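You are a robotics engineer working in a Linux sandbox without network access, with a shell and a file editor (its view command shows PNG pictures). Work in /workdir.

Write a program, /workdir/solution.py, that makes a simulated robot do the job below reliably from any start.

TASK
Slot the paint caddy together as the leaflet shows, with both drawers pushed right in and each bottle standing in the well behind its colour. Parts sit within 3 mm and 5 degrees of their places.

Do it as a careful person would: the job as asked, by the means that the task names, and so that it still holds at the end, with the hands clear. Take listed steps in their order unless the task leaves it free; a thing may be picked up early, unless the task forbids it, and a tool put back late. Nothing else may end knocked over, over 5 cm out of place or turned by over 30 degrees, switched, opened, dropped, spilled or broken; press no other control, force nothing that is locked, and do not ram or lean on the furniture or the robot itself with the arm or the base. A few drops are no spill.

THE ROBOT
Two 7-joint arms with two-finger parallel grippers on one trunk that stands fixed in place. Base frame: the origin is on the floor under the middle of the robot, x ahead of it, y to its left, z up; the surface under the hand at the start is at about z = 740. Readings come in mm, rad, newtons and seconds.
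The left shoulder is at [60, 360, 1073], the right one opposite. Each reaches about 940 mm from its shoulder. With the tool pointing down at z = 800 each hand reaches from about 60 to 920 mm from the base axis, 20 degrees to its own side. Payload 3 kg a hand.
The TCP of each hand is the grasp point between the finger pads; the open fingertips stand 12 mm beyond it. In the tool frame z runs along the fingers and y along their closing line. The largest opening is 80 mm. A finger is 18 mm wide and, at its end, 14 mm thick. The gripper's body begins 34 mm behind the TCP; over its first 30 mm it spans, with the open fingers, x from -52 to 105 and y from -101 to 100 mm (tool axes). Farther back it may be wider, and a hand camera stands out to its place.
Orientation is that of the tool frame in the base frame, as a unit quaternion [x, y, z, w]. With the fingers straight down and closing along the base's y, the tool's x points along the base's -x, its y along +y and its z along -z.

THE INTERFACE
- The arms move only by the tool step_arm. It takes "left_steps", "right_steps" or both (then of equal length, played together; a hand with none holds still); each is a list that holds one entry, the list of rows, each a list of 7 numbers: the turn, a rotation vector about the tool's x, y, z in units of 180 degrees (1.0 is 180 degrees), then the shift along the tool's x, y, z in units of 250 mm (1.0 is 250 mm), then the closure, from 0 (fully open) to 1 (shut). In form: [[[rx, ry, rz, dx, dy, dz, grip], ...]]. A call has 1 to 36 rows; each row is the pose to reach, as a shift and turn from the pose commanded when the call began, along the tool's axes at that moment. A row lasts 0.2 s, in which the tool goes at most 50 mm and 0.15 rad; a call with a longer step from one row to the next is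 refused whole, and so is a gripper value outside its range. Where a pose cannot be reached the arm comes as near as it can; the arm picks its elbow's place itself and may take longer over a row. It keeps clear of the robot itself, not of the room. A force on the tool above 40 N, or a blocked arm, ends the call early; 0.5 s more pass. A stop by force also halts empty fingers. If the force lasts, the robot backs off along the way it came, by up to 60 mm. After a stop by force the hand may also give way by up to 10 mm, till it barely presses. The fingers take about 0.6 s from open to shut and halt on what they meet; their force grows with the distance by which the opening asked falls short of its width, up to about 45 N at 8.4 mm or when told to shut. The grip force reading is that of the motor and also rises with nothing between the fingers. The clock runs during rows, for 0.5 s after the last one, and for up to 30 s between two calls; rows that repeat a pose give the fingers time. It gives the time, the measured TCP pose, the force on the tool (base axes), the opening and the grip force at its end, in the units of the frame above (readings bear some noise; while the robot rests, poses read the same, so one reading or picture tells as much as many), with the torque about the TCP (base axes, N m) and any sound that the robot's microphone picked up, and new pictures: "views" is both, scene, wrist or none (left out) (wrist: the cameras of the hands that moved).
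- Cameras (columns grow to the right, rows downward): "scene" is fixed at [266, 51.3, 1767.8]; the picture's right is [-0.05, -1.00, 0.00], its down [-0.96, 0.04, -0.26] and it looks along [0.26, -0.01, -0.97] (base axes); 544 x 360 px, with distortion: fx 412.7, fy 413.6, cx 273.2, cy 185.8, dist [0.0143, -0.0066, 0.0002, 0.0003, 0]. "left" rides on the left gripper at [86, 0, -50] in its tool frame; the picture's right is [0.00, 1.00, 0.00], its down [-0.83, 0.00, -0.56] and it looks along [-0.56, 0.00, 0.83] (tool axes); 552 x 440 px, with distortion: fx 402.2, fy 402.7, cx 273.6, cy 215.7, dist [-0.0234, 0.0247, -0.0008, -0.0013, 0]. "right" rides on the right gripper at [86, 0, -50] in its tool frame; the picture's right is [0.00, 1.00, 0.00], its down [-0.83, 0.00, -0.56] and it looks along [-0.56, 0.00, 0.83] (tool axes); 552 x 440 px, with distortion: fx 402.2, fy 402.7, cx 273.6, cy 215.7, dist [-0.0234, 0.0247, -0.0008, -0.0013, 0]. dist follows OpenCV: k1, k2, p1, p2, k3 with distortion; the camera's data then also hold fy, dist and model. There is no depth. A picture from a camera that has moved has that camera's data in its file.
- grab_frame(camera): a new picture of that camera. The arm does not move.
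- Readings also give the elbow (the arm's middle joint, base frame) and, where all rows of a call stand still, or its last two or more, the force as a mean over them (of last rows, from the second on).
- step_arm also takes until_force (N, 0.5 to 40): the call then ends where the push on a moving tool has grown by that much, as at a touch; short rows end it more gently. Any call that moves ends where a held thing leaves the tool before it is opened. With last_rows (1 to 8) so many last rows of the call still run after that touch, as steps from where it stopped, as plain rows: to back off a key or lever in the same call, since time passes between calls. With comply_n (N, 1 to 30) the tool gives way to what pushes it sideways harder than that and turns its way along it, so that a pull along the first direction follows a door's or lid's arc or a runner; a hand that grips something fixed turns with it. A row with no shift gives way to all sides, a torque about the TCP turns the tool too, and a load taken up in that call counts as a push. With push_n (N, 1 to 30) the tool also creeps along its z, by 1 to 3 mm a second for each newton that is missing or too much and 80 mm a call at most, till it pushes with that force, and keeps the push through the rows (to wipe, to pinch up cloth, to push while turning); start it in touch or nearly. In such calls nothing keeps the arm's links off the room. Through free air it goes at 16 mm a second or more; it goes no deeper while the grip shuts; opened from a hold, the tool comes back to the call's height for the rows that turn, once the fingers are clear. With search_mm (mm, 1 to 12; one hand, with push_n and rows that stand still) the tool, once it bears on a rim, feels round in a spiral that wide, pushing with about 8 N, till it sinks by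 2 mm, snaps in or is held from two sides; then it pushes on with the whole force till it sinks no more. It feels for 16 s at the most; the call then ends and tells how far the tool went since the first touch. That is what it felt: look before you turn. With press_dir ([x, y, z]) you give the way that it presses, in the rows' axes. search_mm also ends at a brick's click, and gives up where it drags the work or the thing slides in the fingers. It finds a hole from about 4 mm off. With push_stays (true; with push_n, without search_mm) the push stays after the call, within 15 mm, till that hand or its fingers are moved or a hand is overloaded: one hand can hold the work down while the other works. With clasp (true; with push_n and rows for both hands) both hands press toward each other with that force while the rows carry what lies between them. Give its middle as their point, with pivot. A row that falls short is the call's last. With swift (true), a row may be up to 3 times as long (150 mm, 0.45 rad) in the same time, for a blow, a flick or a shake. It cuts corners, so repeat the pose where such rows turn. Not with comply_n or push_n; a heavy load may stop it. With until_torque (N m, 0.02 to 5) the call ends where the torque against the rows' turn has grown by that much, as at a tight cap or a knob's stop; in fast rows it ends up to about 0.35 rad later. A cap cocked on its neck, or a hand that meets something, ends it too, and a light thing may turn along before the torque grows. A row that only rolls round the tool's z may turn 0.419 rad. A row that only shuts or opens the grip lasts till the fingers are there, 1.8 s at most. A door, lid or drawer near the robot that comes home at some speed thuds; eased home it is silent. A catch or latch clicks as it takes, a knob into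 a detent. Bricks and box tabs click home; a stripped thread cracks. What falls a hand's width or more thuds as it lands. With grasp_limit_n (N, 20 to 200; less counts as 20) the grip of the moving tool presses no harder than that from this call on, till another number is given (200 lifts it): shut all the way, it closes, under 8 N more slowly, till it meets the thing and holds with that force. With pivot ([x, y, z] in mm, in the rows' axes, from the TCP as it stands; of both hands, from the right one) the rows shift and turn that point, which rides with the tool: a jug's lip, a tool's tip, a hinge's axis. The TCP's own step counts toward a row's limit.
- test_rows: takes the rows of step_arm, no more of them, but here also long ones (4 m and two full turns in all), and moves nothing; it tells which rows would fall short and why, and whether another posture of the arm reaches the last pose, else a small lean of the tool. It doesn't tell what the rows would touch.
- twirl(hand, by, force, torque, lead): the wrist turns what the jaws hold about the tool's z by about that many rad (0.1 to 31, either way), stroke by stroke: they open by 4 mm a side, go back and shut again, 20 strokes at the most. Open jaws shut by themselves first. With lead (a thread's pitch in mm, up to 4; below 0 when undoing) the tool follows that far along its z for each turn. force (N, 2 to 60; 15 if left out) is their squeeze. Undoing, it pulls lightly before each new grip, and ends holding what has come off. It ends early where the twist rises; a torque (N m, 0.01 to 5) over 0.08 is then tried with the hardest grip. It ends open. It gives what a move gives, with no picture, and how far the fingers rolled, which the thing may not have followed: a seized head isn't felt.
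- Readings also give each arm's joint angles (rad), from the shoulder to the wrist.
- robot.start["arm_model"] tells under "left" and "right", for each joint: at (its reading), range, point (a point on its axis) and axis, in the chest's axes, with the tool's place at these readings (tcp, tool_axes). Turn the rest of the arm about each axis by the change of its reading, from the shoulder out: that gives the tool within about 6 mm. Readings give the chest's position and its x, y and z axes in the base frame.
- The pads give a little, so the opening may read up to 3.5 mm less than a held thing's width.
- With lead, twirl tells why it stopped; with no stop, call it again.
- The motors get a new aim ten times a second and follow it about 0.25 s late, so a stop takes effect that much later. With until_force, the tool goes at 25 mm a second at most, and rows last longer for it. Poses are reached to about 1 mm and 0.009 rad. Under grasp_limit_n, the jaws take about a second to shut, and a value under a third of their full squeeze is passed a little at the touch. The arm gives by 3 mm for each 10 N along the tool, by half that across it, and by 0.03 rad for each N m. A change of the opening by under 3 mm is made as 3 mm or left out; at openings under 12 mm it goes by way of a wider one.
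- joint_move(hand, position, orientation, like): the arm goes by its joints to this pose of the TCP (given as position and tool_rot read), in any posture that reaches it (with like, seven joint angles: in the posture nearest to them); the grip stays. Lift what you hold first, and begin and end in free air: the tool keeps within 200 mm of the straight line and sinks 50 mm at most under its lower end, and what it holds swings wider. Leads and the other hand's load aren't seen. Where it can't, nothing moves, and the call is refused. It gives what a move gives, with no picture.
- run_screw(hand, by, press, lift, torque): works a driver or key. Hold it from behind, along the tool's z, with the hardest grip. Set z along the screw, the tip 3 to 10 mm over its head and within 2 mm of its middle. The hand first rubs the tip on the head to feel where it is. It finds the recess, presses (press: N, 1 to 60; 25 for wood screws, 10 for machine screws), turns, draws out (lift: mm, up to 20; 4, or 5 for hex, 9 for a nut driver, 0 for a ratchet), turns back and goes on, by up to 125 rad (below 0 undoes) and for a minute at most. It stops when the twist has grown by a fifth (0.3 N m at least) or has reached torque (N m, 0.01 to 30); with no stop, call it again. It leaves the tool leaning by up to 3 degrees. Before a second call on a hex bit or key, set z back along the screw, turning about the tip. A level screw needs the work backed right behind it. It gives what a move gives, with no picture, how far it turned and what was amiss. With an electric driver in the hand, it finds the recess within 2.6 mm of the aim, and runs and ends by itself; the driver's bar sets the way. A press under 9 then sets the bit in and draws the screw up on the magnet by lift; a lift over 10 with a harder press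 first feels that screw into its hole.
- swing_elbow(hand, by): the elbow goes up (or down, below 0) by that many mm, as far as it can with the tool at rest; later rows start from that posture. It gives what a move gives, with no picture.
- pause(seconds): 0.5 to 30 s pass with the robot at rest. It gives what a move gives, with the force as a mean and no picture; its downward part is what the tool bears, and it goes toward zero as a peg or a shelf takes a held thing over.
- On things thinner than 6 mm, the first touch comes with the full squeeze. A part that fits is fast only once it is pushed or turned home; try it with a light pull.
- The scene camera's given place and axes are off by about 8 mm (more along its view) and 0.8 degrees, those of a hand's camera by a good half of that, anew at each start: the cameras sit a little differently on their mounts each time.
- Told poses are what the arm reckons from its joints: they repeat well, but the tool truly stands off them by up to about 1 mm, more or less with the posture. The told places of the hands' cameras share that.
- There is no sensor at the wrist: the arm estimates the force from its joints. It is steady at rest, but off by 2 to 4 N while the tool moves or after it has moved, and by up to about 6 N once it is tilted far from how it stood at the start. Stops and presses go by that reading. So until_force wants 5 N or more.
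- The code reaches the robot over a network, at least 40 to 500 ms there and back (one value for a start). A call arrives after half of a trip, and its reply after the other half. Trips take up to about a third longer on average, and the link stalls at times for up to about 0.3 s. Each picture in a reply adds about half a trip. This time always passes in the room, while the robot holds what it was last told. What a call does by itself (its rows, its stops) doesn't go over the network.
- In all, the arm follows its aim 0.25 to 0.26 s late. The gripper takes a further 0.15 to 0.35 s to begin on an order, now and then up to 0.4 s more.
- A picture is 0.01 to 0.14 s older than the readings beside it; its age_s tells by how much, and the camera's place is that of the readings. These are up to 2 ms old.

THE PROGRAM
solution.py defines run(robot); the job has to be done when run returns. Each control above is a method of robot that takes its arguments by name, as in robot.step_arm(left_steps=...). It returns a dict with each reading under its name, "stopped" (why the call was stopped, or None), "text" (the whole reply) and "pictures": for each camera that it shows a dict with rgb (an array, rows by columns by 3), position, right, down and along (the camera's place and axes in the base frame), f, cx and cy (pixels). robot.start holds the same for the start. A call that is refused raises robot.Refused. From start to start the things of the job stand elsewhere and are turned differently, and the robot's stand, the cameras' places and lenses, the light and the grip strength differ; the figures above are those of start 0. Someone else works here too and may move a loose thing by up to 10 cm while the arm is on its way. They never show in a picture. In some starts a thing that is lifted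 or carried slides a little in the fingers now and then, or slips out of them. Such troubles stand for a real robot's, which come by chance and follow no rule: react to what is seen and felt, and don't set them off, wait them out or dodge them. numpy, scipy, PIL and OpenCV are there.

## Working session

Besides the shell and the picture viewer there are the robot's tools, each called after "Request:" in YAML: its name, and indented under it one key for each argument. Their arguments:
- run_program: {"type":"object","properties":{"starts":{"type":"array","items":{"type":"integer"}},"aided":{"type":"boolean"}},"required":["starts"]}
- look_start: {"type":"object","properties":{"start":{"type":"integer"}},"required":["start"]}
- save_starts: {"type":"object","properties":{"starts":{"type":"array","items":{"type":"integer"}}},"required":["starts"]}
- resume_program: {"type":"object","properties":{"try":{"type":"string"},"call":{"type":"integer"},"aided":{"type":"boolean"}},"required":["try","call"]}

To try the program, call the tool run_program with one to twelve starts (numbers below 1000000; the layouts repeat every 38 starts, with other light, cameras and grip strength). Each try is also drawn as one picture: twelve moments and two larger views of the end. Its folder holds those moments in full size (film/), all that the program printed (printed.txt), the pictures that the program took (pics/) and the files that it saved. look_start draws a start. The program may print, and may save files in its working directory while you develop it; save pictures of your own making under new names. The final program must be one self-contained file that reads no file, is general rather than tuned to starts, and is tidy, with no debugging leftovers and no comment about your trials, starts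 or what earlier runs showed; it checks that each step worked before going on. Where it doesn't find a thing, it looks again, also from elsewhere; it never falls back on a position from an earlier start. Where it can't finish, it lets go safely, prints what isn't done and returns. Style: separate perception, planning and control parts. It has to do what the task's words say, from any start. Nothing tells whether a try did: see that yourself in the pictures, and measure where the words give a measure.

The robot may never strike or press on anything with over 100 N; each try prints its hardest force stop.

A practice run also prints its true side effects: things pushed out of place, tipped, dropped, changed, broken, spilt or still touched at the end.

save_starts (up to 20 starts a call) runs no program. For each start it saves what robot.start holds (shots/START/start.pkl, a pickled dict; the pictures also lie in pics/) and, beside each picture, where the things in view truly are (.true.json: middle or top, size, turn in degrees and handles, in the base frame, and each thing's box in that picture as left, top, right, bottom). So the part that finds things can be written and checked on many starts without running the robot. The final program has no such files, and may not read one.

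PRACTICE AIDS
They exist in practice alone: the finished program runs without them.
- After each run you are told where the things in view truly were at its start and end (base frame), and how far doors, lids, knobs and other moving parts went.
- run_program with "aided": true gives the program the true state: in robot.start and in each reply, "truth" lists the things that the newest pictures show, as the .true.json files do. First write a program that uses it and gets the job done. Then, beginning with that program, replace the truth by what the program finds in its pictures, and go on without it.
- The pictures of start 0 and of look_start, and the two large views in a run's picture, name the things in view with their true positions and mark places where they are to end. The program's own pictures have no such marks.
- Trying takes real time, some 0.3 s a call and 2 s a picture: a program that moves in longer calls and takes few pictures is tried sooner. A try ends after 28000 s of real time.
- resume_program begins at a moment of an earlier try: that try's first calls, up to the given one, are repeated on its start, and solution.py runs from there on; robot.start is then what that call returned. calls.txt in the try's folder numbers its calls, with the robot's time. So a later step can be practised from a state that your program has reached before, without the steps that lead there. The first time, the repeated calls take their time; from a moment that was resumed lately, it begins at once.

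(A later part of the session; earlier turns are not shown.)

```bash
cd /workdir; cat src/f_plan.py
```

```text
# ======================================================================================
# Planning
# ======================================================================================

DOWN = turn(Y * np.pi)
CAMERA_AXIS = unit((-0.56, 0, 0.83))
OPEN = 80.0
FAST, STEADY, GENTLE = (45.0, 0.14), (25.0, 0.1), (10.0, 0.05)  # mm and rad per row
TRAVEL_LEVEL = TABLE + 90
BLOCKED = 6.0  # the cost of having to move a loose part out of the way


def tool_pose(point, yaw, pitch=0.0):
    """Fingers down with the camera facing yaw; with pitch they lean the way that it faces."""
    return shift(*point) @ turn(Z * yaw) @ turn(-Y * pitch) @ DOWN


def view_pose(point, distance, yaw, pitch):
    """The tool's pose at which its camera looks at a point from this far."""
    axes = tool_pose((0, 0, 0), yaw, pitch)
    return shift(*(point - carry(axes, CAMERA_PLACE + distance * CAMERA_AXIS))) @ axes


def swing_and_yaw(pose):
    """A tool's attitude as a lean from the vertical (a rotation vector) and a turn about the vertical."""
    swing = unit(np.cross(-Z, pose[:3, 2])) * np.arccos(np.clip(-pose[2, 2], -1, 1))
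    return swing, yaw_of(turn(-swing) @ pose @ DOWN)


def hand_boxes(opening):
    body = [box(46, 204, (-66, -34)), box(66, 204, (-100, -66)), box((-52, -23), 36, (-78, -42))]
    camera = [box((72, 108), 32, (-78, -44)), box((23, 100), 32, (-110, -70))]
    wrist = [box(96, 96, (-155, -100)), box(260, 260, (-290, -155))]
    return np.concatenate([finger_boxes(opening), body, camera, wrist])


def separation(poses, boxes, things):
    """For each pose and thing, how far at least the boxes at that pose stay from the thing."""
    middles, halves = boxes.mean(1), (boxes[:, 1] - boxes[:, 0]) / 2
    result = np.zeros((len(poses), len(things)))
    for k, thing in enumerate(things):
        theirs, relative = thing.shape.boxes, inv(thing.pose) @ poses
        own = relative[:, :3, :3].swapaxes(1, 2)
        # Gaps are measured across the faces of both, and across the thing's upright edges.
        ways = np.hstack([own, np.broadcast_to(np.eye(3), own.shape), unit(np.cross(own + 1e-6 * X, Z))]).swapaxes(1, 2)
        apart = ((middles @ own + relative[:, None, :3, 3]) @ ways)[:, :, None] - (theirs.mean(1) @ ways)[:, None]
        extents = (halves @ np.abs(own @ ways))[:, :, None] + ((theirs[:, 1] - theirs[:, 0]) / 2 @ np.abs(ways))[:, None]
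        result[:, k] = (np.abs(apart) - extents).max(3).min((1, 2))
    return result


def marker(pose, boxes):
    """A stand-in obstacle, for the other hand or for room that has to stay free."""
    return Thing("marker", Shape("marker", boxes), pose)


def raised(pose, boxes, level=TRAVEL_LEVEL):
    return shift(z=max(0.0, level - lowest(pose, boxes))) @ pose


def backed_off(tool, distance):
    """The tool's pose, drawn back as nearly upward as the plane of its pads allows."""
    across = tool[:3, 1]
    return shift(*distance * unit(Z - across[2] * across)) @ tool


class Reach:
    """What one arm can reach, worked out from its build with the elbow up."""

    def __init__(self, model, chest):
        points = np.array(model["point"])
        wrist = (points[5] - model["tcp"]) @ np.transpose(model["tool_axes"])
        self.shoulder = carry(chest, points[1])
        self.side = np.sign(self.shoulder[1])
        self.upper, self.lower = np.linalg.norm(points[[3, 5]] - points[[1, 3]], axis=1)
        self.crank = np.arccos(abs(unit(points[5] - points[3]) @ model["axis"][4]))
        self.offset, self.length = np.hypot(*wrist[:2]), -wrist[2]
        rolls = np.array(model["range"][6]) * -np.dot(model["axis"][6], model["tool_axes"][2])
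        self.roll_middle, self.roll_span = rolls.mean(), np.ptp(rolls) / 2

    def azimuth(self, point):
        return np.arctan2(point[1] - self.shoulder[1], point[0] - self.shoulder[0])

    def posture(self, poses):
        """For each pose: how far the arm is stretched (1 is straight), and the wrist's roll from mid-range."""
        axis = poses[:, :3, 2]
        flange = poses[:, :3, 3] - self.length * axis - self.shoulder
        forearm = ahead = unit(flange * (1, 1, 0))
        for _ in range(3):
            # The wrist's centre lies off the tool's axis, back along the forearm; "ahead" decides where they align.
            guide = forearm + 0.25 * ahead
            back = unit(axis * (guide * axis).sum(1, keepdims=True) - guide)
            wrist = flange + self.offset * back
            span, outward = np.linalg.norm(wrist, axis=1, keepdims=True), unit(wrist)
            cosine = (span ** 2 + self.lower ** 2 - self.upper ** 2) / (2 * span * self.lower)
            dip = np.arccos(np.clip(cosine, -1, 1)) + self.crank
            forearm = np.cos(dip) * outward + np.sin(dip) * unit(outward * outward[:, 2:] - Z)
        roll = np.arctan2((back * poses[:, :3, 1]).sum(1), (back * poses[:, :3, 0]).sum(1))
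        return span[:, 0] / (self.upper + self.lower), wrap(roll - self.roll_middle)

    def strain(self, poses):
        """A cost for each pose: 0 where it is easy to reach, infinite where it is out of reach."""
        stretch, roll = self.posture(poses)
        across = -self.side * poses[:, 1, 3]
        shares = np.array([(stretch - 0.9) / 0.096, (0.52 - stretch) / 0.14, (across - 100) / 160,
                           (np.abs(roll) - self.roll_span + rad(40)) / rad(33)])
        return np.where(shares.max(0) > 1, np.inf, 2 * (np.maximum(shares, 0) ** 3).sum(0))

    def line(self, start, end, pace=FAST):
        """Poses along the straight way to the end, turning the way that the wrist can."""
        (swing, yaw), (end_swing, end_yaw) = swing_and_yaw(start), swing_and_yaw(end)
        rolls = self.posture(np.array([start, end]))[1]
        likely = self.azimuth(end[:3, 3]) - self.azimuth(start[:3, 3]) + rolls[1] - rolls[0]
        spin, way = likely + wrap(end_yaw - yaw - likely), (end - start)[:3, 3]
        count = int(max(np.linalg.norm(way) / pace[0], (abs(spin) + np.linalg.norm(end_swing - swing)) / pace[1])) + 1
        return [shift(*start[:3, 3] + s * way) @ turn(swing + s * (end_swing - swing)) @ tool_pose((0, 0, 0), yaw + s * spin)
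                for s in np.arange(1, count + 1) / count]


def plan_travel(reach, start, end, boxes, obstacles):
    """Waypoints from start to end: up, across above all that stands on the table, and down."""
    def drawn_in(pose, by):
        return shift(*by * unit((reach.shoulder - pose[:3, 3]) * (1, 1, 0))) @ pose

    options = []
    for rise, inward in sorted(itertools.product((0, 25, 50, 85, 130, 200), (0, 80, 160)), key=sum):
        a, b = (raised(pose, boxes, TRAVEL_LEVEL + rise) for pose in (start, end))
        way = [a, drawn_in(a, inward), drawn_in(b, inward), b] if inward else [a, b]
        poses = np.array([a] + [p for leg in zip(way, way[1:]) for p in reach.line(*leg, (15, 0.1))])
        room = np.minimum(separation(poses, boxes, obstacles).min(1, initial=99), lowest(poses, boxes) - TRAVEL_LEVEL + 25)
        unreachable = np.isinf(reach.strain(poses[1:])).mean()
        options.append((min(room.min(), 15) - 30 * unreachable, way + [end]))
        if options[-1][0] >= 15:
            break
    return max(options, key=lambda option: option[0])[1]


def plan_view(arm, world, point, distance, yaw, pitch):
    """A free, reachable pose that is as like the wanted view of the point as can be, and its cost."""
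    changes = np.array(list(itertools.product((0, 50, 100, 170), rad(np.arange(-90, 91, 15)), rad((-15, 0, 15)))))
    poses = np.array([view_pose(point, distance + d, yaw + y, pitch + p) for d, y, p in changes])
    boxes = arm.boxes()
    free = (separation(poses, boxes, world.obstacles()).min(1, initial=99) > 25) & (lowest(poses, boxes) > TRAVEL_LEVEL + 10)
    costs = np.where(free, np.abs(changes) @ (0.01, 1.5, 2.0) + arm.reach.strain(poses), np.inf)
    return poses[costs.argmin()], costs.min()


@dataclass(eq=False)
class Grasp:
    """A way to hold a part: the tool's pose in the part's frame, the width between the pads, and a cost."""
    pose: np.ndarray
    width: float
    opening: float
    cost: float = 0.0


def leaning_grasps(point, yaw, width, opening, pitches, cost=0.0):
    """Grasps that lean about the closing line, with the fingertips no lower than in the upright one."""
    grasps = []
    for pitch in rad(pitches):
        dip = 10 * abs(np.sin(pitch)) + 12 * (np.cos(pitch) - 1)
        grasps.append(Grasp(shift(z=dip) @ tool_pose(point, yaw, pitch), width, opening, cost + abs(pitch) * 2))
    return grasps


def lying_grasps(point, up, across, width, depths):
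    """Grasps over a face that is up when the part lies, with the fingertips reaching these depths below it."""
    face = make_pose(point, np.c_[np.cross(across, up), across, up])
    return [Grasp(face @ g.pose, width, g.opening, g.cost) for depth, yaw in itertools.product(depths, (0, np.pi))
            for g in leaning_grasps((0, 0, 12 - depth), yaw, width, min(width + 18, OPEN), LEANS[:5], 4 / depth)]


LEANS = (0, -15, 15, -30, 30, -42, 42)
# Long parts are held off their middle toward the camera, which then sees past their end.
FITTING_GRASPS = {
    SHORT_PANEL: leaning_grasps((0, 0, 14), 0, 6, 24, LEANS),
    BACK_PANEL: [g for x in (-26, -42) for g in leaning_grasps((x, 0, 14), 0, 6, 24, LEANS, -(26 + x) / 50)],
    TOP: [g for side, x in itertools.product((1, -1), (19, 40)) for g in leaning_grasps(
        (-side * x, WELL_Y, 22), (1 - side) * np.pi / 2, 36, 56, (0, -15, 15, -30), (x - 19) / 50)],
    DRAWER: [Grasp(tool_pose((0, -21, 36), -np.pi / 2, rad(-15)), 58, 76)],
    BOTTLE: leaning_grasps((0, 0, 49), 0, 24, 48, (0, -15, 15)) + leaning_grasps((0, 0, 49), 0, 24, 48, (-30, 30), 1.0),
}
MOVING_GRASPS = {
    TOP: [g for x, yaw in itertools.product((-45, -19, 19, 45), (0, np.pi)) for g in leaning_grasps(
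        (x, WELL_Y, 22), yaw, 36, 56, LEANS, abs(x) / 50)],
    DRAWER: [g for yaw, width in ((-90, 58), (90, 58), (0, 66), (180, 66)) for g in leaning_grasps(
        (0, 0, 40), rad(yaw), width, min(width + 18, OPEN), LEANS, (width - 58) / 16)],
    BOTTLE: leaning_grasps((0, 0, 49), 0, 24, 48, LEANS) + [
        g for yaw in rad((0, 5, 10)) for g in leaning_grasps((0, 0, 46), yaw, 24, 40, (-52, -60), 1.0)],
}
RESCUE_GRASPS = {
    SHORT_PANEL: [g for z, across, width in ((0, X, 66), (12, X, 66), (0, Z, 60))
                  for g in lying_grasps((0, 3, z), Y, across, width, (4.4, 7, 12))] + lying_grasps((33, 0, 0), X, Y, 6, (18,)),
    BACK_PANEL: [g for x, width in ((0, 60), (28, 60), (56, 44))
                 for g in lying_grasps((x, 3, 0), Y, Z, width, (4.4, 7, 12))] + lying_grasps((69, 0, 0), X, Y, 6, (18,)),
    DRAWER: [g for up, across in itertools.product((X, -X, Y, -Y, -Z), (X, Y, Z)) if not up @ across
             for g in lying_grasps(21 * Z + up * (29, 33, 21), up, across, across @ (58, 66, 42), (16,))],
    BOTTLE: [g for z in (18, 10) for g in lying_grasps((12, 0, z), X, Y, 24, (21.5, 18))],
}


def alike(poses, shape):
    """For each pose of a part, all those in which it looks the same."""
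    return np.array(poses)[:, None] @ shape.symmetry


def crowding(world, poses, boxes, obstacles):
    """A cost for how close the boxes come to things at each pose, and which loose parts are in their way."""
    apart = separation(poses, boxes, obstacles)
    loose = np.array([world.is_loose(thing) for thing in obstacles])
    blocked = apart < np.where(loose, 5, 1)
    costs = np.where(blocked, np.where(loose, BLOCKED, np.inf), 0.6 * np.clip(1 - apart / 15, 0, 1) ** 2).sum(1)
    return costs, blocked


def blockers(world, poses, boxes, obstacles):
    return [thing for thing, hit in zip(obstacles, crowding(world, poses, boxes, obstacles)[1].any(0)) if hit]


def hand_costs(arm, world, poses, opening, obstacles):
    """The cost of bringing the open hand down to each of the poses (in an array of any shape)."""
    flat, boxes = poses.reshape(-1, 4, 4), hand_boxes(opening)
    costs = np.maximum(arm.reach.strain(flat), arm.reach.strain(shift(z=80) @ flat))
    costs[lowest(flat, boxes) < TABLE + 1.5] = np.inf
    possible = np.isfinite(costs)
    if possible.any():
        costs[possible] += crowding(world, flat[possible], boxes, obstacles)[0]
    return costs.reshape(poses.shape[:-2])


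def pick_costs(arms, world, thing, poses, grasps, obstacles):
    """For each pose of a part, the cost of the best way to take it there."""
    poses = alike(poses, thing.shape)
    return np.min([hand_costs(arm, world, poses @ grasp.pose, grasp.opening, obstacles).min(1) + grasp.cost
                   for arm, grasp in itertools.product(arms, grasps)], axis=0)


@dataclass
class Transfer:
    """How a part gets from one place to another. Its pose at each end is the one of its alike poses that suits.

    If the other hand takes it over at the goal, that is the onward transfer.
    """
    cost: float
    arm: object = None
    grasp: Grasp = None
    source: np.ndarray = None
    goal: np.ndarray = None
    onward: object = None

    def legs(self):
        return [self] if self.onward is None else [self, self.onward]


def plan_transfers(arms, world, thing, sources, goals, grasps, goal_costs=0.0):
    """For each source, the cheapest way to carry the thing from there to one of the goals."""
    sources, goals, obstacles = alike(sources, thing.shape), alike(goals, thing.shape), world.obstacles(thing)
    best = [Transfer(np.inf)] * len(sources)
    for arm, grasp in itertools.product(arms, grasps) if len(goals) else ():
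        picks = hand_costs(arm, world, sources @ grasp.pose, grasp.opening, obstacles) + grasp.cost
        if (picks.min(1) < [transfer.cost for transfer in best]).any():
            places = hand_costs(arm, world, goals @ grasp.pose, grasp.opening, obstacles) + np.reshape(goal_costs, (-1, 1))
            index = np.unravel_index(places.argmin(), places.shape)
            for k, costs in enumerate(picks + places[index]):
                if costs.min() < best[k].cost:
                    best[k] = Transfer(costs.min(), arm, grasp, sources[k, costs.argmin()], goals[index])
    return best


# The room that the caddy takes up, and that the hand needs before it to put the drawers in.
WORK_SPACE = np.array([box(190, (-50, 60), (0, 100)), box(210, (-135, -40), (0, 100)),
                       box(290, (-175, -40), (50, 100)), box(340, (-110, 145), (92, 130))])


def at_site(world, boxes):
    """A marker at the caddy's site, as a list that is empty till the site is chosen."""
    return [] if world.site is None else [marker(world.site, boxes)]


def free_spots(world, thing, keep_out, count=40):
    """Roomy places on the mat near a part, in several turns each, and a cost for each."""
    points = FLOOR_PLAN[::5, ::5].reshape(-1, 3)
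    points = points[(np.abs(points[:, 1]) < 380) & (points[:, 0] > 330)]
    radius = np.linalg.norm(thing.shape.corners[:, :2], axis=1).max()
    poses, column = np.array([shift(*point) for point in points]), np.array([box(1, 1, (0, 60))])
< truncated lines 286-292 >
...en][:, None] @ turns).reshape(-1, 4, 4), np.repeat(costs[chosen], len(turns))


def resting_places(arms, world, thing, keep_out=()):
    """Where a part can wait for its turn, and a cost for each: a panel in the holder, any other on the mat."""
    if thing.shape.kind == "panel":
        slots = world.holder.pose @ np.reshape(world.empty_places(thing, world.holder), (-1, 4, 4))
        return slots, crowding(world, slots, thing.shape.boxes, world.obstacles(thing, world.holder))[0]
    spots, costs = free_spots(world, thing, keep_out)
    obstacles = world.obstacles(thing) + at_site(world, CADDY.boxes)
    return spots, costs + np.minimum(pick_costs(arms, world, thing, spots, FITTING_GRASPS[thing.shape][:1], obstacles), 4)


def plan_parking(arms, world, thing, keep_out=(), goals=None):
    """How to set a loose part down elsewhere: out of the way, or where it can be taken on to one of the goals."""
    spots, costs = resting_places(arms, world, thing, keep_out)
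    if goals is not None:
        costs = costs + [onward.cost for onward in plan_transfers(arms, world, thing, spots, goals, FITTING_GRASPS[thing.shape])]
    return plan_transfers(arms, world, thing, [thing.pose], spots, MOVING_GRASPS[thing.shape], costs)[0]


def is_hemmed_in(arms, world, thing):
    """Whether the finished caddy would keep the hands from a part that they can take now."""
    now, later = (pick_costs(arms, world, thing, [thing.pose], MOVING_GRASPS[thing.shape], world.obstacles(thing) + extra)[0]
                  for extra in ([], at_site(world, CADDY.boxes)))
    return later > now + 3


def best_goal(arm, world, thing, grasp, goals, goal_costs):
    """The goal that is cheapest for a part held in this way, and its cost."""
    goals = alike(goals, thing.shape)
    if not goals.size:
        return None, np.inf
    costs = hand_costs(arm, world, goals @ grasp.pose, grasp.opening, world.obstacles(thing))
    costs += np.reshape(goal_costs, (len(goals), -1))
    return goals.reshape(-1, 4, 4)[costs.argmin()], costs.min()


def plan_laying_down(arm, world):
    """A pose for the held part just above a free spot, in whatever way it hangs from fingers that point down."""
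    spots, costs = free_spots(world, arm.held, ())
    tools = (spots[:, None] @ spins(4) @ DOWN @ shift(*-arm.held.local[:3, 3])).reshape(-1, 4, 4)
    tools[:, 2, 3] += TABLE + 2 - lowest(tools, arm.boxes())
    costs = np.repeat(costs, 4) + hand_costs(arm, world, tools, arm.grasp.opening, world.obstacles())
    return (tools[costs.argmin()] if len(costs) else arm.pose) @ arm.held.local


STAND_OFF = 160.0
MEETINGS = np.array(list(itertools.product((430, 500, 570), rad((0, -25, 25)), rad((0, -20, -40)), rad((0, -15, 15)))))
MEETING_POSES = np.array([shift(x, 0, TABLE + 260) @ turn(Z * yaw) @ turn(Y * pitch) @ turn(X * roll)
                          for x, yaw, pitch, roll in MEETINGS])


def plan_meeting(giver, taker, given, taken):
    """Where a part goes from one hand to the other, given both tools' poses in its frame, and the cost."""
    down, across = unit(given[:3, 2] + taken[:3, 2]), taker.reach.side * unit(given[:3, 2] - taken[:3, 2])
    poses = MEETING_POSES @ inv(make_pose((given + taken)[:3, 3] / 2, np.c_[np.cross(down, across), across, -down]))
    costs = 0.5 * np.abs(MEETINGS[:, 1:]).sum(1)
    for arm, tool in ((giver, given), (taker, taken)):
        costs = costs + np.maximum(arm.reach.strain(poses @ tool), arm.reach.strain(poses @ tool @ shift(z=-STAND_OFF)))
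        costs[lowest(poses @ tool, hand_boxes(OPEN)) < TABLE + 170] = np.inf
    return poses[costs.argmin()], costs.min()


def rescue_picks(arm, world, thing, count=16):
    """The cheapest ways for a hand to pick up a part as it lies."""
    sources, obstacles, picks = alike([thing.pose], thing.shape)[0], world.obstacles(thing), []
    for grasp in RESCUE_GRASPS.get(thing.shape, []):
        for source in sources[(sources @ grasp.pose)[:, 2, 2] < -0.6]:
            way = np.array([backed_off(source @ grasp.pose, distance) for distance in (0, 15, 30)])
            cost = hand_costs(arm, world, way, grasp.opening, obstacles).max() + grasp.cost + abs(way[0, 2, 1])
            picks.append(Transfer(cost, arm, grasp, source))
    return sorted((pick for pick in picks if np.isfinite(pick.cost)), key=lambda pick: pick.cost)[:count]


def plan_rescue(arms, world, thing):
    """How a fallen part is stood up again: by one hand if it can, or else by handing it to the other."""
    goals, goal_costs = resting_places(arms, world, thing)
    grasps, symmetry = MOVING_GRASPS.get(thing.shape, FITTING_GRASPS[thing.shape]), thing.shape.symmetry
    best = plan_transfers(arms, world, thing, [thing.pose], goals, grasps, goal_costs)[0]
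    for giver, taker in (arms, arms[::-1]):
        places = [(grasp, *best_goal(taker, world, thing, grasp, goals, goal_costs)) for grasp in grasps]
        for pick, (grasp, goal, place_cost) in itertools.product(rescue_picks(giver, world, thing), places):
            cost, giving = 2 + pick.cost + place_cost + grasp.cost, [marker(pick.grasp.pose, hand_boxes(pick.grasp.opening))]
            for flip in symmetry[np.abs(symmetry[:, :3, :3] @ grasp.pose[:3, 2] @ pick.grasp.pose[:3, 2] + 0.2) < 0.35]:
                way = np.array([flip @ grasp.pose @ shift(z=-distance) for distance in (0, 25, 50)])
                if cost < best.cost and (room := separation(way, hand_boxes(grasp.opening), giving).min()) > 4:
                    meeting, strain = plan_meeting(giver, taker, pick.grasp.pose, way[0])
                    if (total := cost + strain + 5 / room) < best.cost:
                        onward = Transfer(place_cost, taker, grasp, meeting @ flip, goal)
                        best = Transfer(total, giver, pick.grasp, pick.source, meeting, onward)
    return best


@dataclass
class Drag:
    """How a part that cannot be taken where it lies is pushed along the table with the fingertips."""
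    cost: float
    arm: object = None
    opening: float = 0.0
    start: np.ndarray = None
    way: np.ndarray = None


HOOK_GAP = 5.0


def hooks(thing):
    """Ways to set the fingertips behind a face or an edge: the push's direction, the opening and the tool's poses."""
    level_axis = thing.pose[:3, np.abs(thing.pose[2, :3]).argmin()]
    frames = turn(Z * np.arctan2(level_axis[1], level_axis[0])) @ spins(8)
    sides = [(frame, 4) for frame in frames[::2]] + [(frame, 2) for frame in frames[1::2] if thing.fallen]
    for points, (frame, count) in itertools.product(carry(thing.pose, thing.shape.corners).reshape(-1, 8, 3), sides):
        points = carry(inv(frame), points)
        face = points[points[:, 0].argsort()[:count]]
        levels = [z for z in (TABLE + 1.6, TABLE + BASE_HEIGHT + 1.6, face[:, 2].min() + 2) if z < face[:, 2].mean()]
        for yaws, opening in (((0, 180), np.clip(np.ptp(face[:, 1]) - 40, 0, 70)), ((-90, 90), 0.0)):
            tips, poses = corners(finger_boxes(opening)[::3]), []
            for z, yaw, lean in itertools.product(levels, rad(yaws), rad((0, -14, 14, -28, 28, -40, 40))):
                tool = tool_pose((0, 0, 0), yaw, lean)
                x = face[:, 0].min() - HOOK_GAP - carry(tool, tips)[:, 0].max()
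                poses.append(frame @ shift(x, face[:, 1].mean(), z - carry(tool, tips)[:, 2].min()) @ tool)
            if poses:
                yield frame[:3, 0], opening, np.array(poses)


def plan_drag(arms, world, thing, onward):
    """The push after which the next step is cheapest; onward gives that step's cost as things then stand."""
    before, obstacles, options = thing.pose, world.obstacles(*thing.family()), []
    loose = np.array([world.is_loose(other) for other in obstacles])
    for (direction, opening, starts), arm in itertools.product(hooks(thing), arms):
        costs = hand_costs(arm, world, starts, opening, obstacles) + 2 * np.arccos(np.clip(-starts[:, 2, 2], -1, 1))
        costs[separation(starts, hand_boxes(opening), thing.family()).min(1) < 1.5] = np.inf
        for distance in (20, 35, 55, 75, 100):
            ends = shift(*(distance + HOOK_GAP) * direction) @ starts
            costs = np.maximum(costs, hand_costs(arm, world, ends, opening, obstacles))
            swept = np.array([shift(*share * distance * direction) @ before for share in np.linspace(0, 1, 5)])
            apart = separation(swept, thing.shape.boxes, obstacles)
            struck = (apart < np.minimum(3, apart[0] - 1.5)).any(0)
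            room, room_before = (world.room(carry(pose, thing.shape.corners)).min() for pose in swept[[-1, 0]])
            if np.isinf(costs.min()) or (struck & ~loose).any() or room < min(12, room_before + 1):
                break
            cost = distance / 100 + costs.min() + BLOCKED * struck.sum()
            options.append(Drag(cost, arm, opening, starts[costs.argmin()], distance * direction))
    best, judged = Drag(np.inf), set()
    for drag in sorted(options, key=lambda option: option.cost):
        if drag.cost < best.cost and tuple(drag.way.round()) not in judged:
            judged.add(tuple(drag.way.round()))
            thing.pose = shift(*drag.way) @ before
            drag.cost += onward()
            best = min(best, drag, key=lambda option: option.cost)
    thing.pose = before
    return best


def rescue_cost(arms, world, thing):
    """The cost of standing a fallen part up; where there is no way yet, a high one that falls with the room round it."""
    room = np.minimum(separation(thing.pose[None], thing.shape.boxes, world.obstacles(thing)), 80)
    return min(plan_rescue(arms, world, thing).cost, 30 + 10 * ((1 - room / 80) ** 2).sum())


PUSH_LEAN = rad(-28)


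def pushing_pose(x, y):
    """In the caddy's frame: shut fingers lean in under the top, with their leading edge at x, y."""
    return tool_pose((x, y, BASE_HEIGHT + 14), -np.pi / 2, PUSH_LEAN) @ shift(-9, 0, -12)


DRAWER_OUT, DRAWER_LET_GO = shift(0, -78, 1), shift(0, -30, 1)


def drawer_way(side, height):
    """From a drawer's place: its poses as it goes in, one corner first, which leaves more room for error."""
    return np.array([shift(side * x, y, height) @ turn(Z * side * rad(yaw)) @ shift(-side * 29, -33)
                     for x, y, yaw in ((26.5, -45, 7), (26.5, -30.5, 7), (30.3, -30.5, 7), (30.5, -29, 0), (29, -24, 0))])


def base_sites(arms, world):
    """Poses for the base, its present one first, and how badly each suits the building for reach and room."""
    sites = np.array([world.base.pose] + [flat_pose(x, y, rad(yaw)) for x, y, yaw in itertools.product(
        range(380, 721, 20), range(-160, 161, 20), range(-135, -44, 15))])
    outline = np.c_[rectangle(170, 175, 0, -35), np.zeros(4)]
    outline = np.vstack([outline, (outline + np.roll(outline, 1, 0)) / 2, outline.mean(0)])
    room = world.room(outline @ sites[:, :3, :3].swapaxes(1, 2) + sites[:, None, :3, 3]).min(1)
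    costs = np.where(room > 10, np.clip(1 - room / 40, 0, 1), np.inf)
    keys = [pushing_pose(x, -60) for x in DRAWER_X] + [tool_pose((0, 0, 100), np.pi / 2)]
    strains = np.array([[arm.reach.strain(sites @ key) for key in keys] for arm in arms])
    costs += np.minimum(strains, 4).sum((0, 1)) + np.where(np.isinf(strains).all(0).any(0), np.inf, 0)
    return sites, costs + crowding(world, sites, WORK_SPACE, world.obstacles(*world.base.family()))[0]


def holder_sites(arms, world):
    """Poses for the holder, its present one and some a little off it, and how hard its panels are to reach there."""
    holder = world.holder
    sites = np.array([holder.pose] + [shift(*distance * spin[:3, 0]) @ holder.pose for distance in (18, 34) for spin in spins(12)])
    costs = [pick_costs(arms, world, panel, sites @ panel.local, FITTING_GRASPS[panel.shape], [world.leaflet])
             for panel in holder.children]
    return sites, np.maximum(np.max(costs, axis=0) - 1, 0)


def slide_paths(start, sites, count):
    """Ways to each site: it turns either way round, and before, while or after it shifts."""
    even = np.linspace(0, 1, count)
    early, late = np.minimum(2 * even, 1), np.maximum(2 * even - 1, 0)
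    short = wrap(np.arctan2(sites[:, 1, 0], sites[:, 0, 0]) - yaw_of(start))
    paths = np.tile(np.eye(4), (len(sites), 6, count, 1, 1))
    timings = ((even, even), (early, late), (late, early))
    for k, (spin, (shifting, turning)) in enumerate(itertools.product((short, short - np.sign(short) * 2 * np.pi), timings)):
        yaws = yaw_of(start) + spin[:, None] * turning
        paths[:, k, :, :3, :3] = Rotation.from_rotvec(yaws.reshape(-1, 1) * Z).as_matrix().reshape(-1, count, 3, 3)
        paths[:, k, :, :3, 3] = start[:3, 3] + ((sites - start)[:, None, :3, 3] * (1, 1, 0)) * shifting[:, None]
    return paths


@dataclass
class Slide:
    """How the base or the holder is slid along the table by a panel that stands in it."""
    cost: float
    arm: object = None
    grasp: Grasp = None
    path: np.ndarray = None


def plan_slide(arms, world, handle, sites, costs):
    """The best of the sites and the way there; no arm is named if the first one, the present, does well enough."""
    carrier, count = handle.parent, 25
    obstacles, best = world.obstacles(*carrier.family()), Slide(costs[0] - 1)
    costs = costs + np.linalg.norm((sites - carrier.pose)[:, :2, 3], axis=1) / 400
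    chosen = costs.argsort()[:150]
    paths = slide_paths(carrier.pose, sites[chosen], count)
    apart = separation(paths.reshape(-1, 4, 4), carrier.shape.boxes, obstacles).reshape(-1, count, len(obstacles))
    loose = np.array([world.is_loose(thing) for thing in obstacles])
    grazed = (apart < np.minimum(12, apart[:, :1] - 1)).any(1)
    turned = np.abs(wrap(np.diff(np.arctan2(paths[..., 1, 0], paths[..., 0, 0])))).sum(-1)
    totals = (costs[chosen, None] + 0.2 * turned).ravel() + np.where(grazed, np.where(loose, BLOCKED, np.inf), 0).sum(1)
    totals[world.room(paths[..., :3, 3]).min(-1).ravel() < min(90, world.room(carrier.pose[:3, 3]) - 10)] = np.inf
    grasps = [Grasp(spin @ g.pose, g.width, g.opening, g.cost) for g in FITTING_GRASPS[handle.shape] for spin in spins(2)]
    others = [thing for thing in carrier.family() if thing is not handle]
    grasps = [g for g in grasps if separation((handle.pose @ g.pose)[None], hand_boxes(g.opening), others).min() > 1]
    for k, arm, grasp in itertools.product(totals.argsort()[:200], arms, grasps):
        if totals[k] + grasp.cost < best.cost:
            path = paths.reshape(-1, count, 4, 4)[k]
            hands = hand_costs(arm, world, path @ handle.local @ grasp.pose, grasp.opening, obstacles)
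            best = min(best, Slide(totals[k] + grasp.cost + hands.max(), arm, grasp, path), key=lambda slide: slide.cost)
    return best


def misfit(thing, target):
    """How far the corners of a part are from those of its target, across the way that it goes in."""
    errors = carry(inv(target) @ thing.pose, thing.shape.corners) - thing.shape.corners
    return np.abs(errors[:, [0, 2] if thing.shape is DRAWER else [0, 1]]).max()
```

```bash
cd /workdir; cat src/g_control.py; cat src/e_world.py
```

```text
# ======================================================================================
# Control
# ======================================================================================

class Setback(Exception):
    """A step has not worked. The job takes stock and tries it again."""


class Arm:
    """One arm with its gripper and camera. A part that it holds is seated in its hand."""

    def __init__(self, robot, name, readings):
        self.robot, self.name, self.readings = robot, name, readings
        chest = make_pose(readings["chest position"], np.transpose(readings["chest axes"]))
        self.reach = Reach(readings["arm_model"][name], chest)
        self.mount = Mount()
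        self.hand = Thing(name + " hand", None)
        self.read({})
        self.aim, self.asked_opening, self.grasp = self.pose, OPEN, None
        self.rest = tool_pose((400, 480 * self.reach.side, 1080), 0.0)

    def read(self, reply):
        self.readings.update(reply)
        axes = Rotation.from_quat(self.readings[self.name + "_tool_rot"]).as_matrix()
        self.hand.pose = make_pose(self.readings[self.name + "_position"], axes)

    @property
    def pose(self):
        return self.hand.pose

    @property
    def opening(self):
        return self.readings[self.name + "_grip_width"]

    @property
    def held(self):
        return self.hand.children[0] if self.hand.children else None

    @property
    def hold(self):
        """The grasp as the part now sits in the fingers, with the opening that it takes to let go."""
        return replace(self.grasp, pose=inv(self.held.local), opening=min(self.grasp.width + 12, OPEN))

    @property
    def at_rest(self):
        return gap(self.pose, self.rest)[0] < 10

    @property
    def wound(self):
        """How far the upper arm is turned about itself; with the elbow up this is small."""
        return abs(self.readings[self.name + "_joint angles"][2])

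    def boxes(self):
        """Boxes round the hand and what it holds, in the tool's axes."""
        loads = [carry(thing.local, thing.shape.corners) for thing in self.hand.children]
        return np.array([*hand_boxes(self.opening), *([load.min(0), load.max(0)] for load in loads)])

    def view_of(self, reply):
        return View(reply["pictures"][self.name], self.mount, self.pose, self.opening)

    def command(self, control, **arguments):
        try:
            reply = control(**arguments)
        except self.robot.Refused as refusal:
            raise Setback(f"the robot refused an order for the {self.name} hand: {refusal}") from refusal
        self.read(reply)
        return reply

    def look(self):
        return self.view_of(self.command(self.robot.grab_frame, camera=self.name))

    def raise_elbow(self):
        """From move to move the elbow drifts to the side, till a joint comes to its end. Bring it back up."""
        if self.wound > 0.4:
            self.command(self.robot.swing_elbow, hand=self.name, by=200)

    def unwind(self):
        """At rest, where there is room for it: go back by the joints to the arm's plain posture."""
        if self.wound > 0.2:
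            orientation = Rotation.from_matrix(self.rest[:3, :3]).as_quat().tolist()
            self.command(self.robot.joint_move, hand=self.name, position=self.rest[:3, 3].tolist(), orientation=orientation,
                         like=self.readings["arm_model"][self.name]["at"])
            self.aim = self.pose

    def follow(self, poses, **options):
        """Run through the poses, one to a row. Returns False if the robot stopped on the way."""
        for first in range(0, len(poses), 36):
            batch = poses[first:first + 36]
            steps = inv(self.aim) @ np.array(batch)
            rows = [[*map(float, (*twist(step) / np.pi, *step[:3, 3] / 250, 1 - self.asked_opening / OPEN))] for step in steps]
            reply = self.command(self.robot.step_arm, **{self.name + "_steps": [rows]}, **options)
            # The commanded pose is not told; it is reckoned from the rows and drawn toward the readings.
            error = inv(batch[-1]) @ self.pose
            astray = reply["stopped"] or np.linalg.norm(error[:3, 3]) > 3 or np.linalg.norm(twist(error)) > 0.025
            self.aim = self.pose if astray else batch[-1] @ nudge(0.2 * np.r_[error[:3, 3], twist(error)])
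            if self.held and not self.has_hold():
                raise Setback(f"the {self.held.name} has slipped out of the fingers")
            if reply["stopped"]:
                return False
        return True

    def move(self, *waypoints, pace=FAST):
        """Move in straight lines through free air, with a halt at each corner."""
        for way in (waypoints, waypoints[-1:]):
            legs = [leg for leg in zip((self.aim, *way), way) if change(*leg) > 0.1]
            if not self.follow([pose for leg in legs for pose in (*self.reach.line(*leg, pace), leg[1])]):
                break
            distance, angle = gap(self.pose, way[-1])
            if distance < 6 and angle < 0.06:
                return
            self.raise_elbow()
        raise Setback(f"the {self.name} hand did not get where it was sent")

    def settle(self, target, tolerance):
        """Get the held part as near to a pose as the joints' friction allows, by a few small corrections."""
        for _ in range(5):
            if misfit(self.held, target) < tolerance:
                break
            error = inv(self.pose) @ self.tool_for(target)
            self.move(self.aim @ nudge(0.6 * np.r_[error[:3, 3], twist(error)]), pace=GENTLE)

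    def tool_for(self, target):
        """The tool's pose that puts the held part at the target."""
        return target @ inv(self.held.local)

    def feel(self, *waypoints, force=8.0):
        """Move slowly through the waypoints till something resists. Returns whether it got to the last."""
        legs = zip((self.aim, *waypoints), waypoints)
        return self.follow([pose for leg in legs for pose in self.reach.line(*leg, (4.0, 0.03))], until_force=force)

    def set_opening(self, opening):
        opening = float(np.clip(opening, 0, OPEN))
        if opening != self.asked_opening:
            self.asked_opening = opening
            self.follow([self.aim] * 2)

    def close_on(self, grasp):
        """Shut the fingers. Returns whether they hold something of the width expected."""
        self.set_opening(0)
        return grasp.width - 4 < self.opening < grasp.width + 2.5

    def take(self, thing, grasp):
        """Note that the fingers have closed on a part: the pads centre it and set it square between them."""
        error = inv(grasp.pose) @ inv(thing.pose) @ self.pose
        thing.seat(self.hand, inv(grasp.pose @ nudge(np.r_[error[:3, 3], twist(error)] * (1, 0, 1, 0, 1, 0))))
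        self.grasp = grasp

    def has_hold(self):
        return self.opening > self.grasp.width - 4

    def let_go(self):
        opening = self.hold.opening
        self.held.unseat()
        self.set_opening(opening)
FLOOR_CELL = 5.0
FLOOR_PLAN = np.dstack([*np.meshgrid(np.arange(200, 1101, FLOOR_CELL), np.arange(-600, 601, FLOOR_CELL), indexing="ij"),
                        np.full((181, 241), TABLE)])
NUDGED = looseness((3, 3, 1), (0.3, 0.3, 3))
LYING_STILL = looseness((1.5, 1.5, 0.5), (0.7, 0.7, 1.5))
IN_ITS_PLACE = looseness((3, 3, 3), (2, 2, 2))


def lowest(poses, boxes):
    """The height of the lowest corner of the boxes at each pose."""
    return (poses[..., 2, :3] @ corners(boxes).T).min(-1) + poses[..., 2, 3]


def set_on_table(thing):
    """Correct a thing's pose so that it stands flat on the table."""
    thing.pose = flat_pose(*thing.pose[:2, 3], yaw_of(thing.pose))


def in_the_fingers(tool, slide, swing):
    """A prior for a held part: it can slide and turn only in the plane of the pads, and slides most easily down."""
    across = tool[:3, 1]
    up = unit(Z - across[2] * across)
    return looseness((slide, 0.3, 2), (0.3, swing, 0.3), np.c_[np.cross(across, up), across, up])


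def likely_slides(tool, pose, is_round):
    """How a part at a pose may have moved in the fingers: pairs of a shift and a swing about the closing line."""
    if is_round:
        return [(-drop * pose[:3, 2], 0.0) for drop in range(-6, 22, 3)]
    across = tool[:3, 1]
    down, lever = unit(across[2] * across - Z), np.cross(Z, (pose - tool)[:3, 3]) @ across
    slides = list(itertools.product(range(0, 22, 3), (0, -6, 6)))
    swings = itertools.product((0, 4), range(-40, 41, 4)) if abs(lever) > 8 else []
    return [(drop * down, rad(angle)) for drop, angle in (*slides, *swings)]


def drawer_front(view, caddy, x):
    """Where a drawer's white front meets the base, as a y in the caddy's frame, or None if no front shows."""
    ys = np.arange(-42, -30, 0.25)
    line = np.array([[(x + across, y, BASE_HEIGHT) for across in range(-22, 23, 4)] for y in ys])
    board, front = (view.sample(view.tint, view.project(carry(caddy.pose, line + step))) for step in (-1.2 * Y, 1.2 * Z))
    contrast = np.median((board - front) @ (1, -1, 0), axis=1)
    return ys[contrast > 0.9 * contrast.max()].mean() if contrast.max() > 0.08 else None


class World:
    """What is known of the table: where the parts are, and where the mat is bare."""

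    def __init__(self):
        self.holder, self.base, self.top = Thing("panel holder", HOLDER), Thing("base", BASE), Thing("top", TOP)
        self.short_panels = [Thing("short panel", SHORT_PANEL) for _ in SLOT_X]
        self.back_panel = Thing("back panel", BACK_PANEL)
        self.drawers = [Thing("drawer", DRAWER) for _ in DRAWER_X]
        self.bottles = [Thing(colour + " bottle", BOTTLE, colour=colour) for colour in COLOURS]
        self.leaflet = Thing("leaflet", leaflet_shape(), leaflet_pose(FLOOR_PLAN[-1, 0, 0], 0, -np.pi / 2))
        self.parts = [self.holder, self.top, self.base, *self.drawers, *self.bottles, *self.short_panels, self.back_panel]
        for panel in self.parts[-4:]:
            panel.seat(self.holder, self.empty_places(panel, self.holder)[0])
        self.missing = [thing for thing in self.parts if thing.parent is None]
        self.bare = np.zeros(FLOOR_PLAN.shape[:2], bool)
        self.dot_votes = np.zeros((len(WELL_X), len(COLOURS)))
        self.site = None  # where the caddy is to be built, once that is chosen

    def scene(self):
        """All parts whose place is known."""
        return [thing for thing in self.parts if thing.root() not in self.missing]

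    def standing(self):
        """The known parts that are neither held nor seated in another one."""
        return [thing for thing in self.scene() if thing.parent is None]

    def obstacles(self, *without):
        return [t for t in self.scene() if t.root() in self.parts and t not in without] + [self.leaflet]

    def skyline(self, point):
        """The height of the tallest part near a point."""
        near = [t for t in self.obstacles()[:-1] if np.linalg.norm((t.pose[:3, 3] - point)[:2]) < 130]
        return max((carry(t.pose, t.shape.corners)[:, 2].max() for t in near), default=TABLE)

    def is_loose(self, thing):
        """Whether a part stands by itself, so that it can simply be set aside."""
        return thing in (self.top, *self.drawers, *self.bottles) and thing.parent is None and not thing.fallen

    def empty_places(self, thing, frame):
        """The places that a part may take in the base or the holder, in their frame."""
        places = PLACES[frame.shape].get(thing.shape, [])
        if thing.shape is BOTTLE:
            places = [place for place, colour in zip(places, self.well_colours() or ()) if colour == thing.colour]
        taken = [other.local for other in frame.children if other.shape is thing.shape]
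        return [place for place in places if all(gap(place, pose)[0] > 35 for pose in taken)]

    def well_colours(self):
        """The colour that belongs to each well, or None while the dots seen leave it in doubt."""
        orders = sorted(itertools.permutations(range(len(COLOURS))), key=lambda o: -self.dot_votes[range(len(o)), o].sum())
        best, second = (self.dot_votes[range(len(order)), order].sum() for order in orders[:2])
        return [COLOURS[k] for k in orders[0]] if best >= second + 2 else None

    def lose(self, thing):
        thing.unseat()
        if thing not in self.missing:
            self.missing.append(thing)

    def search(self, view, thing, centre, span):
        """Look near the centre for a missing part that stands on the table. Returns whether it was found."""
        found = thing.shape.kind != "panel" and detect(view, thing, self.scene(), centre, span)
        if found:
            self.missing.remove(thing)
            thing.fallen = False
        return found

    def search_fallen(self, views, thing, centre):
        """Look near the centre for a missing part that may lie anyhow, or may be in a place of its own after all."""
        if thing not in (self.holder, self.base) and detect_in_space(views, thing, self.scene(), centre, self.room):
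            self.missing.remove(thing)
            thing.fallen = thing.shape.kind == "panel" or not thing.upright or abs(thing.pose[2, 3] - TABLE) > 2.5 or (
                thing.shape.mismatch(thing.pose, flat_pose(*thing.pose[:2, 3], yaw_of(thing.pose))) > 4)
            for frame in (self.holder, self.base):
                for place in self.empty_places(thing, frame):
                    if thing.shape.mismatch(thing.pose, frame.pose @ place) < 3.5:
                        thing.seat(frame, place)

    def track(self, view, thing, prior):
        """Refit a thing where it is thought to be. Returns whether it is there, or None if the view cannot tell."""
        before, scene = thing.pose, self.scene()
        count = family_support(view, thing, scene)[1]
        if count < 14:
            return None
        fit([view], [thing], scene, [16 * prior], (1.5, 0.8))
        near, share = thing.pose, family_support(view, thing, scene)[0]
        if share < (0.75 if thing.shape is BOTTLE else 0.92):
            thing.pose = before
            fit([view], [thing], scene, [prior])
            wide_share = family_support(view, thing, scene)[0]
            thing.pose, share = (thing.pose, wide_share) if wide_share > share + 0.06 else (near, share)
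        if thing.shape is BOTTLE:
            share = min(share + 0.2, 1.5 * bottle_colour(view, thing, scene))
        if share > 0.6:
            return True
        thing.pose = before
        return False if count >= (30 if thing.shape is BOTTLE else 50) and share < 0.45 else None

    def track_held(self, view, thing):
        """Refit a held part. It may have slid down or swung between the pads, which shows in its crosswise edges."""
        before, tool, scene, is_round = thing.pose, thing.parent.pose, self.scene(), thing.shape is BOTTLE
        if family_support(view, thing, scene)[1] < 14:
            return
        near, wide = (in_the_fingers(tool, *spread) for spread in (((0.4, 0.4), (0.2, 0.3)) if is_round else ((0.75, 1), (1.5, 3))))
        # A panel is seen edge on, where a slight error in its apparent thickness would pass for a shift along the view.
        fit([view], [thing], scene, [near], (1.5, 0.8), lengthwise=0.05 if thing.shape.kind == "panel" else 1.0)
        fits = [(even_support(view, thing, scene), thing.pose)]
        for drop, angle in likely_slides(tool, before, is_round) if fits[0][0] < 0.85 else ():
            thing.pose = shift(*drop) @ tool @ turn(Y * angle) @ inv(tool) @ before
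            fit([view], [thing], scene, [wide], (3, 1.5, 0.8))
            fits.append((even_support(view, thing, scene) - 0.1 - min(abs(angle) / 2.6, 0.06), thing.pose))
        share, pose = max(fits, key=lambda option: option[0])
        thing.pose = pose if share > 0.45 else before

    def is_seated(self, view, thing):
        """Whether a part is in the place that it is thought to be seated in, or None if the view cannot tell."""
        place = thing.local
        there = self.track(view, thing, IN_ITS_PLACE)
        distance, angle = gap(thing.local, place)
        thing.local = place
        return there and bool(distance < 2.2 and angle < rad(4))

    def observe(self, view):
        """Bring all that stands in a view up to date. Returns the things that were seen."""
        seen = []
        for thing in self.standing():
            if not thing.fallen:
                set_on_table(thing)
            there = self.track(view, thing, LYING_STILL if thing.fallen else NUDGED)
            if there:
                seen.append(thing)
                if thing.fallen and thing.shape is DRAWER and np.linalg.norm(view.eye - thing.pose[:3, 3]) < 240:
                    thing.pose = drawer_attitude([view], thing, self.scene())
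            elif there is not None:
                self.lose(thing)
        for thing in list(self.missing):
            centre = thing.pose[:3, 3]
            if view.in_frame(view.project(centre), -150) and self.search(view, thing, centre, 130):
                seen.append(thing)
        if self.top.root() in seen and self.top.upright:
            for well, colour in enumerate(dot_colours(view, self.top, self.scene())):
                self.dot_votes[well] += np.array(COLOURS) == colour
        return seen

    def discover(self, views, things):
        """Search whole views for those of the things that are missing."""
        for view, thing in itertools.product(views, things):
            if thing in self.missing:
                self.search(view, thing, view.on_level(view.centre, TABLE), 300)

    def calibrate(self, views):
        """Fit one camera's error on its mount, together with the wooden parts that its views show."""
        things, scene = [t for t in self.standing() if t.shape is not BOTTLE], self.scene()
        priors = [ON_TABLE] * len(things)
        for thing in things:
            set_on_table(thing)
        fit(views, things, scene, priors, (10, 10, 6, 3, 1.5), calibrate=True)
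        moved = [(view, thing) for view in views for thing in things if family_support(view, thing, scene)[0] < 0.5]
        fit(views, things, scene, priors, (1.5, 0.8, 0.8), calibrate=True, skip=moved)

    def map_mat(self, views):
        """Note where the mat is bare, or is covered only by parts that are kept track of."""
        for view in views:
            seen = view.sees(FLOOR_PLAN.reshape(-1, 3), []).reshape(self.bare.shape)
            self.bare |= seen & (view.sample(view.mask("mat"), view.project(FLOOR_PLAN)) > 0.5)
        along = np.arange(-450, 451, FLOOR_CELL)
        behind = flat_pose(*self.leaflet.pose[:2, 3], yaw_of(self.leaflet.pose)) @ shift(y=30)
        beside = along[self.room(carry(behind, along[:, None] * X)) > 12]
        self.leaflet.shape = leaflet_shape((beside[beside < 0].max(initial=-450) + 8, beside[beside > 0].min(initial=450) - 8))
        for thing in self.standing():
            extent = np.abs(thing.shape.corners).max(0) + 20
            self.bare |= (np.abs(carry(inv(thing.pose), FLOOR_PLAN)) < extent)[..., :2].all(2)

    def room(self, points):
        """How far each point is from the table's edge and from all that is no part of the job."""
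        distance = ndimage.distance_transform_edt(np.pad(self.bare, 1)) * FLOOR_CELL
        cells = (points - FLOOR_PLAN[0, 0]).reshape(-1, 3)[:, :2] / FLOOR_CELL + 1
        return ndimage.map_coordinates(distance, cells.T, order=1).reshape(points.shape[:-1])
```

```bash
cd /workdir; sed -n 298,355p src/h_job.py; sed -n 283,294p src/f_plan.py; cat dev/lib1.py; cat dev/build.py; ls runs | tail -12
```

```text
        sides = iter(yaw_of(thing.parent.pose) + rad((90, 50, 130)))
        while not self.world.is_seated(view, thing):
            if (side := next(sides, None)) is None:
                self.world.lose(thing)
                raise Setback(f"the {thing.name} is not in its place")
            view, _ = self.view_point(thing.pose[:3, 3], 230, lambda _: side)

    def set_down(self, arm, goal):
        """Lower the held part till it rests, and let go of it."""
        thing = arm.held
        self.travel(arm, self.above(arm, arm.tool_for(goal)))
        self.look(arm)
        arm.move(arm.tool_for(shift(z=15) @ goal), pace=GENTLE)
        arm.feel(arm.tool_for(shift(z=-6) @ goal))
        arm.let_go()
        self.lift(arm)
        self.world.lose(thing)
        self.look(arm)

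    def put_down(self, arm, goal):
        """Leave the held part at one of its resting places."""
        thing, holder = arm.held, self.world.holder
        if thing.shape.kind == "panel":
            places = alike(self.world.empty_places(thing, holder), thing.shape).reshape(-1, 4, 4)
            self.slot_in(arm, holder, min(places, key=lambda place: change(holder.pose @ place, goal)))
        else:
            self.set_down(arm, goal)

    def put_away(self, arm):
        """Get rid of the held part: to a resting place, or if that fails, to any free spot."""
        thing, second_try = arm.held, arm.held is self.hard_to_place
        self.hard_to_place = thing
        goal, cost = best_goal(arm, self.world, thing, arm.hold, *resting_places(self.arms, self.world, thing))
        if cost < BLOCKED + 2 and not second_try:
            self.put_down(arm, goal)
        else:
            self.set_down(arm, plan_laying_down(arm, self.world))

    def clear_way(self, boxes_at, ignoring, depth=0):
        """Park the first loose part that is in the way of these boxes at these poses. Returns whether one was."""
        world = self.world
        in_way = [t for boxes, poses in boxes_at for t in blockers(world, np.array(poses), boxes, world.obstacles(*ignoring))]
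        in_way = [thing for thing in in_way if world.is_loose(thing)]
        if in_way:
            keep_out = [marker(pose, boxes) for boxes, poses in boxes_at for pose in poses]
            self.park(in_way[0], plan_parking(self.arms, world, in_way[0], keep_out), depth + 1)
        return bool(in_way)

    def is_blocked(self, thing, plan, depth=0):
        if plan.arm is None or depth > 3:
            raise Setback(f"there is no way to take the {thing.name}")
        hands = [(hand_boxes(leg.grasp.opening), [leg.source @ leg.grasp.pose, leg.goal @ leg.grasp.pose]) for leg in plan.legs()]
        return self.clear_way(hands, [thing], depth)

    def park(self, thing, plan, depth=0):
        """Carry out a plan that ends at a resting place, or else do the first thing that clears its way."""
        if not self.is_blocked(thing, plan, depth):
            last = self.pick(thing, plan)
    points = points[(np.abs(points[:, 1]) < 380) & (points[:, 0] > 330)]
    radius = np.linalg.norm(thing.shape.corners[:, :2], axis=1).max()
    poses, column = np.array([shift(*point) for point in points]), np.array([box(1, 1, (0, 60))])
    obstacles = [*world.obstacles(thing), *keep_out, *at_site(world, WORK_SPACE)]
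    room = np.minimum(separation(poses, column, obstacles).min(1), world.room(points) - 20) - radius
    costs = np.linalg.norm(points - thing.pose[:3, 3], axis=1) / 200 + 3 * np.clip(1 - room / 70, 0, 1) ** 2
    order = [k for k in costs.argsort() if room[k] > 12]
    chosen = order[:count // 2] + order[count // 2::6][:count // 2]
    turns = spins(1 if thing.shape is BOTTLE else 12)
    return (poses[chosen][:, None] @ turns).reshape(-1, 4, 4), np.repeat(costs[chosen], len(turns))


exec(open('/workdir/dev/tools.py').read())
def arms_of(run):
    st=rec_of(run)[1]['static']; out=[]
    for n in ('right','left'):
        a=FakeArm(n,st); out.append(a)
    return out
def last_view(run,n=10**6): return [v[2] for v in rec_of(run)[1]['views'] if v[2]<=n][-1]
# build.py [run call [extra.py]] : dev build, optionally resuming
import sys,glob,pickle,base64,zlib
src=''.join(open(f).read() for f in sorted(glob.glob('/workdir/src/*.py'))); hooks=open('/workdir/dev/hooks.py').read()
a=[x for x in sys.argv[1:] if not x.endswith('.py')]; extra=''.join(open(x).read() for x in sys.argv[1:] if x.endswith('.py'))
if a:
    rec=pickle.load(open(glob.glob(f'/workdir/runs/{a[0]}*')[0]+'/rec.pkl','rb')); n=int(a[1]); enc=lambda o:base64.b64encode(zlib.compress(pickle.dumps(o)))
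    st=rec['states'].get(n) or [v[13] for v in rec['views'] if v[2]==n][0]
    hooks=hooks.replace('RESUME = None',f'RESUME = ({n},{enc(st)},{enc(rec["static"])})')
open('/workdir/solution.py','w').write(src+hooks+extra)
032_start4
032_start5
032_start6
033_start32
034_start10
034_start11
034_start12
034_start13
034_start14
034_start7
034_start8
034_start9
```

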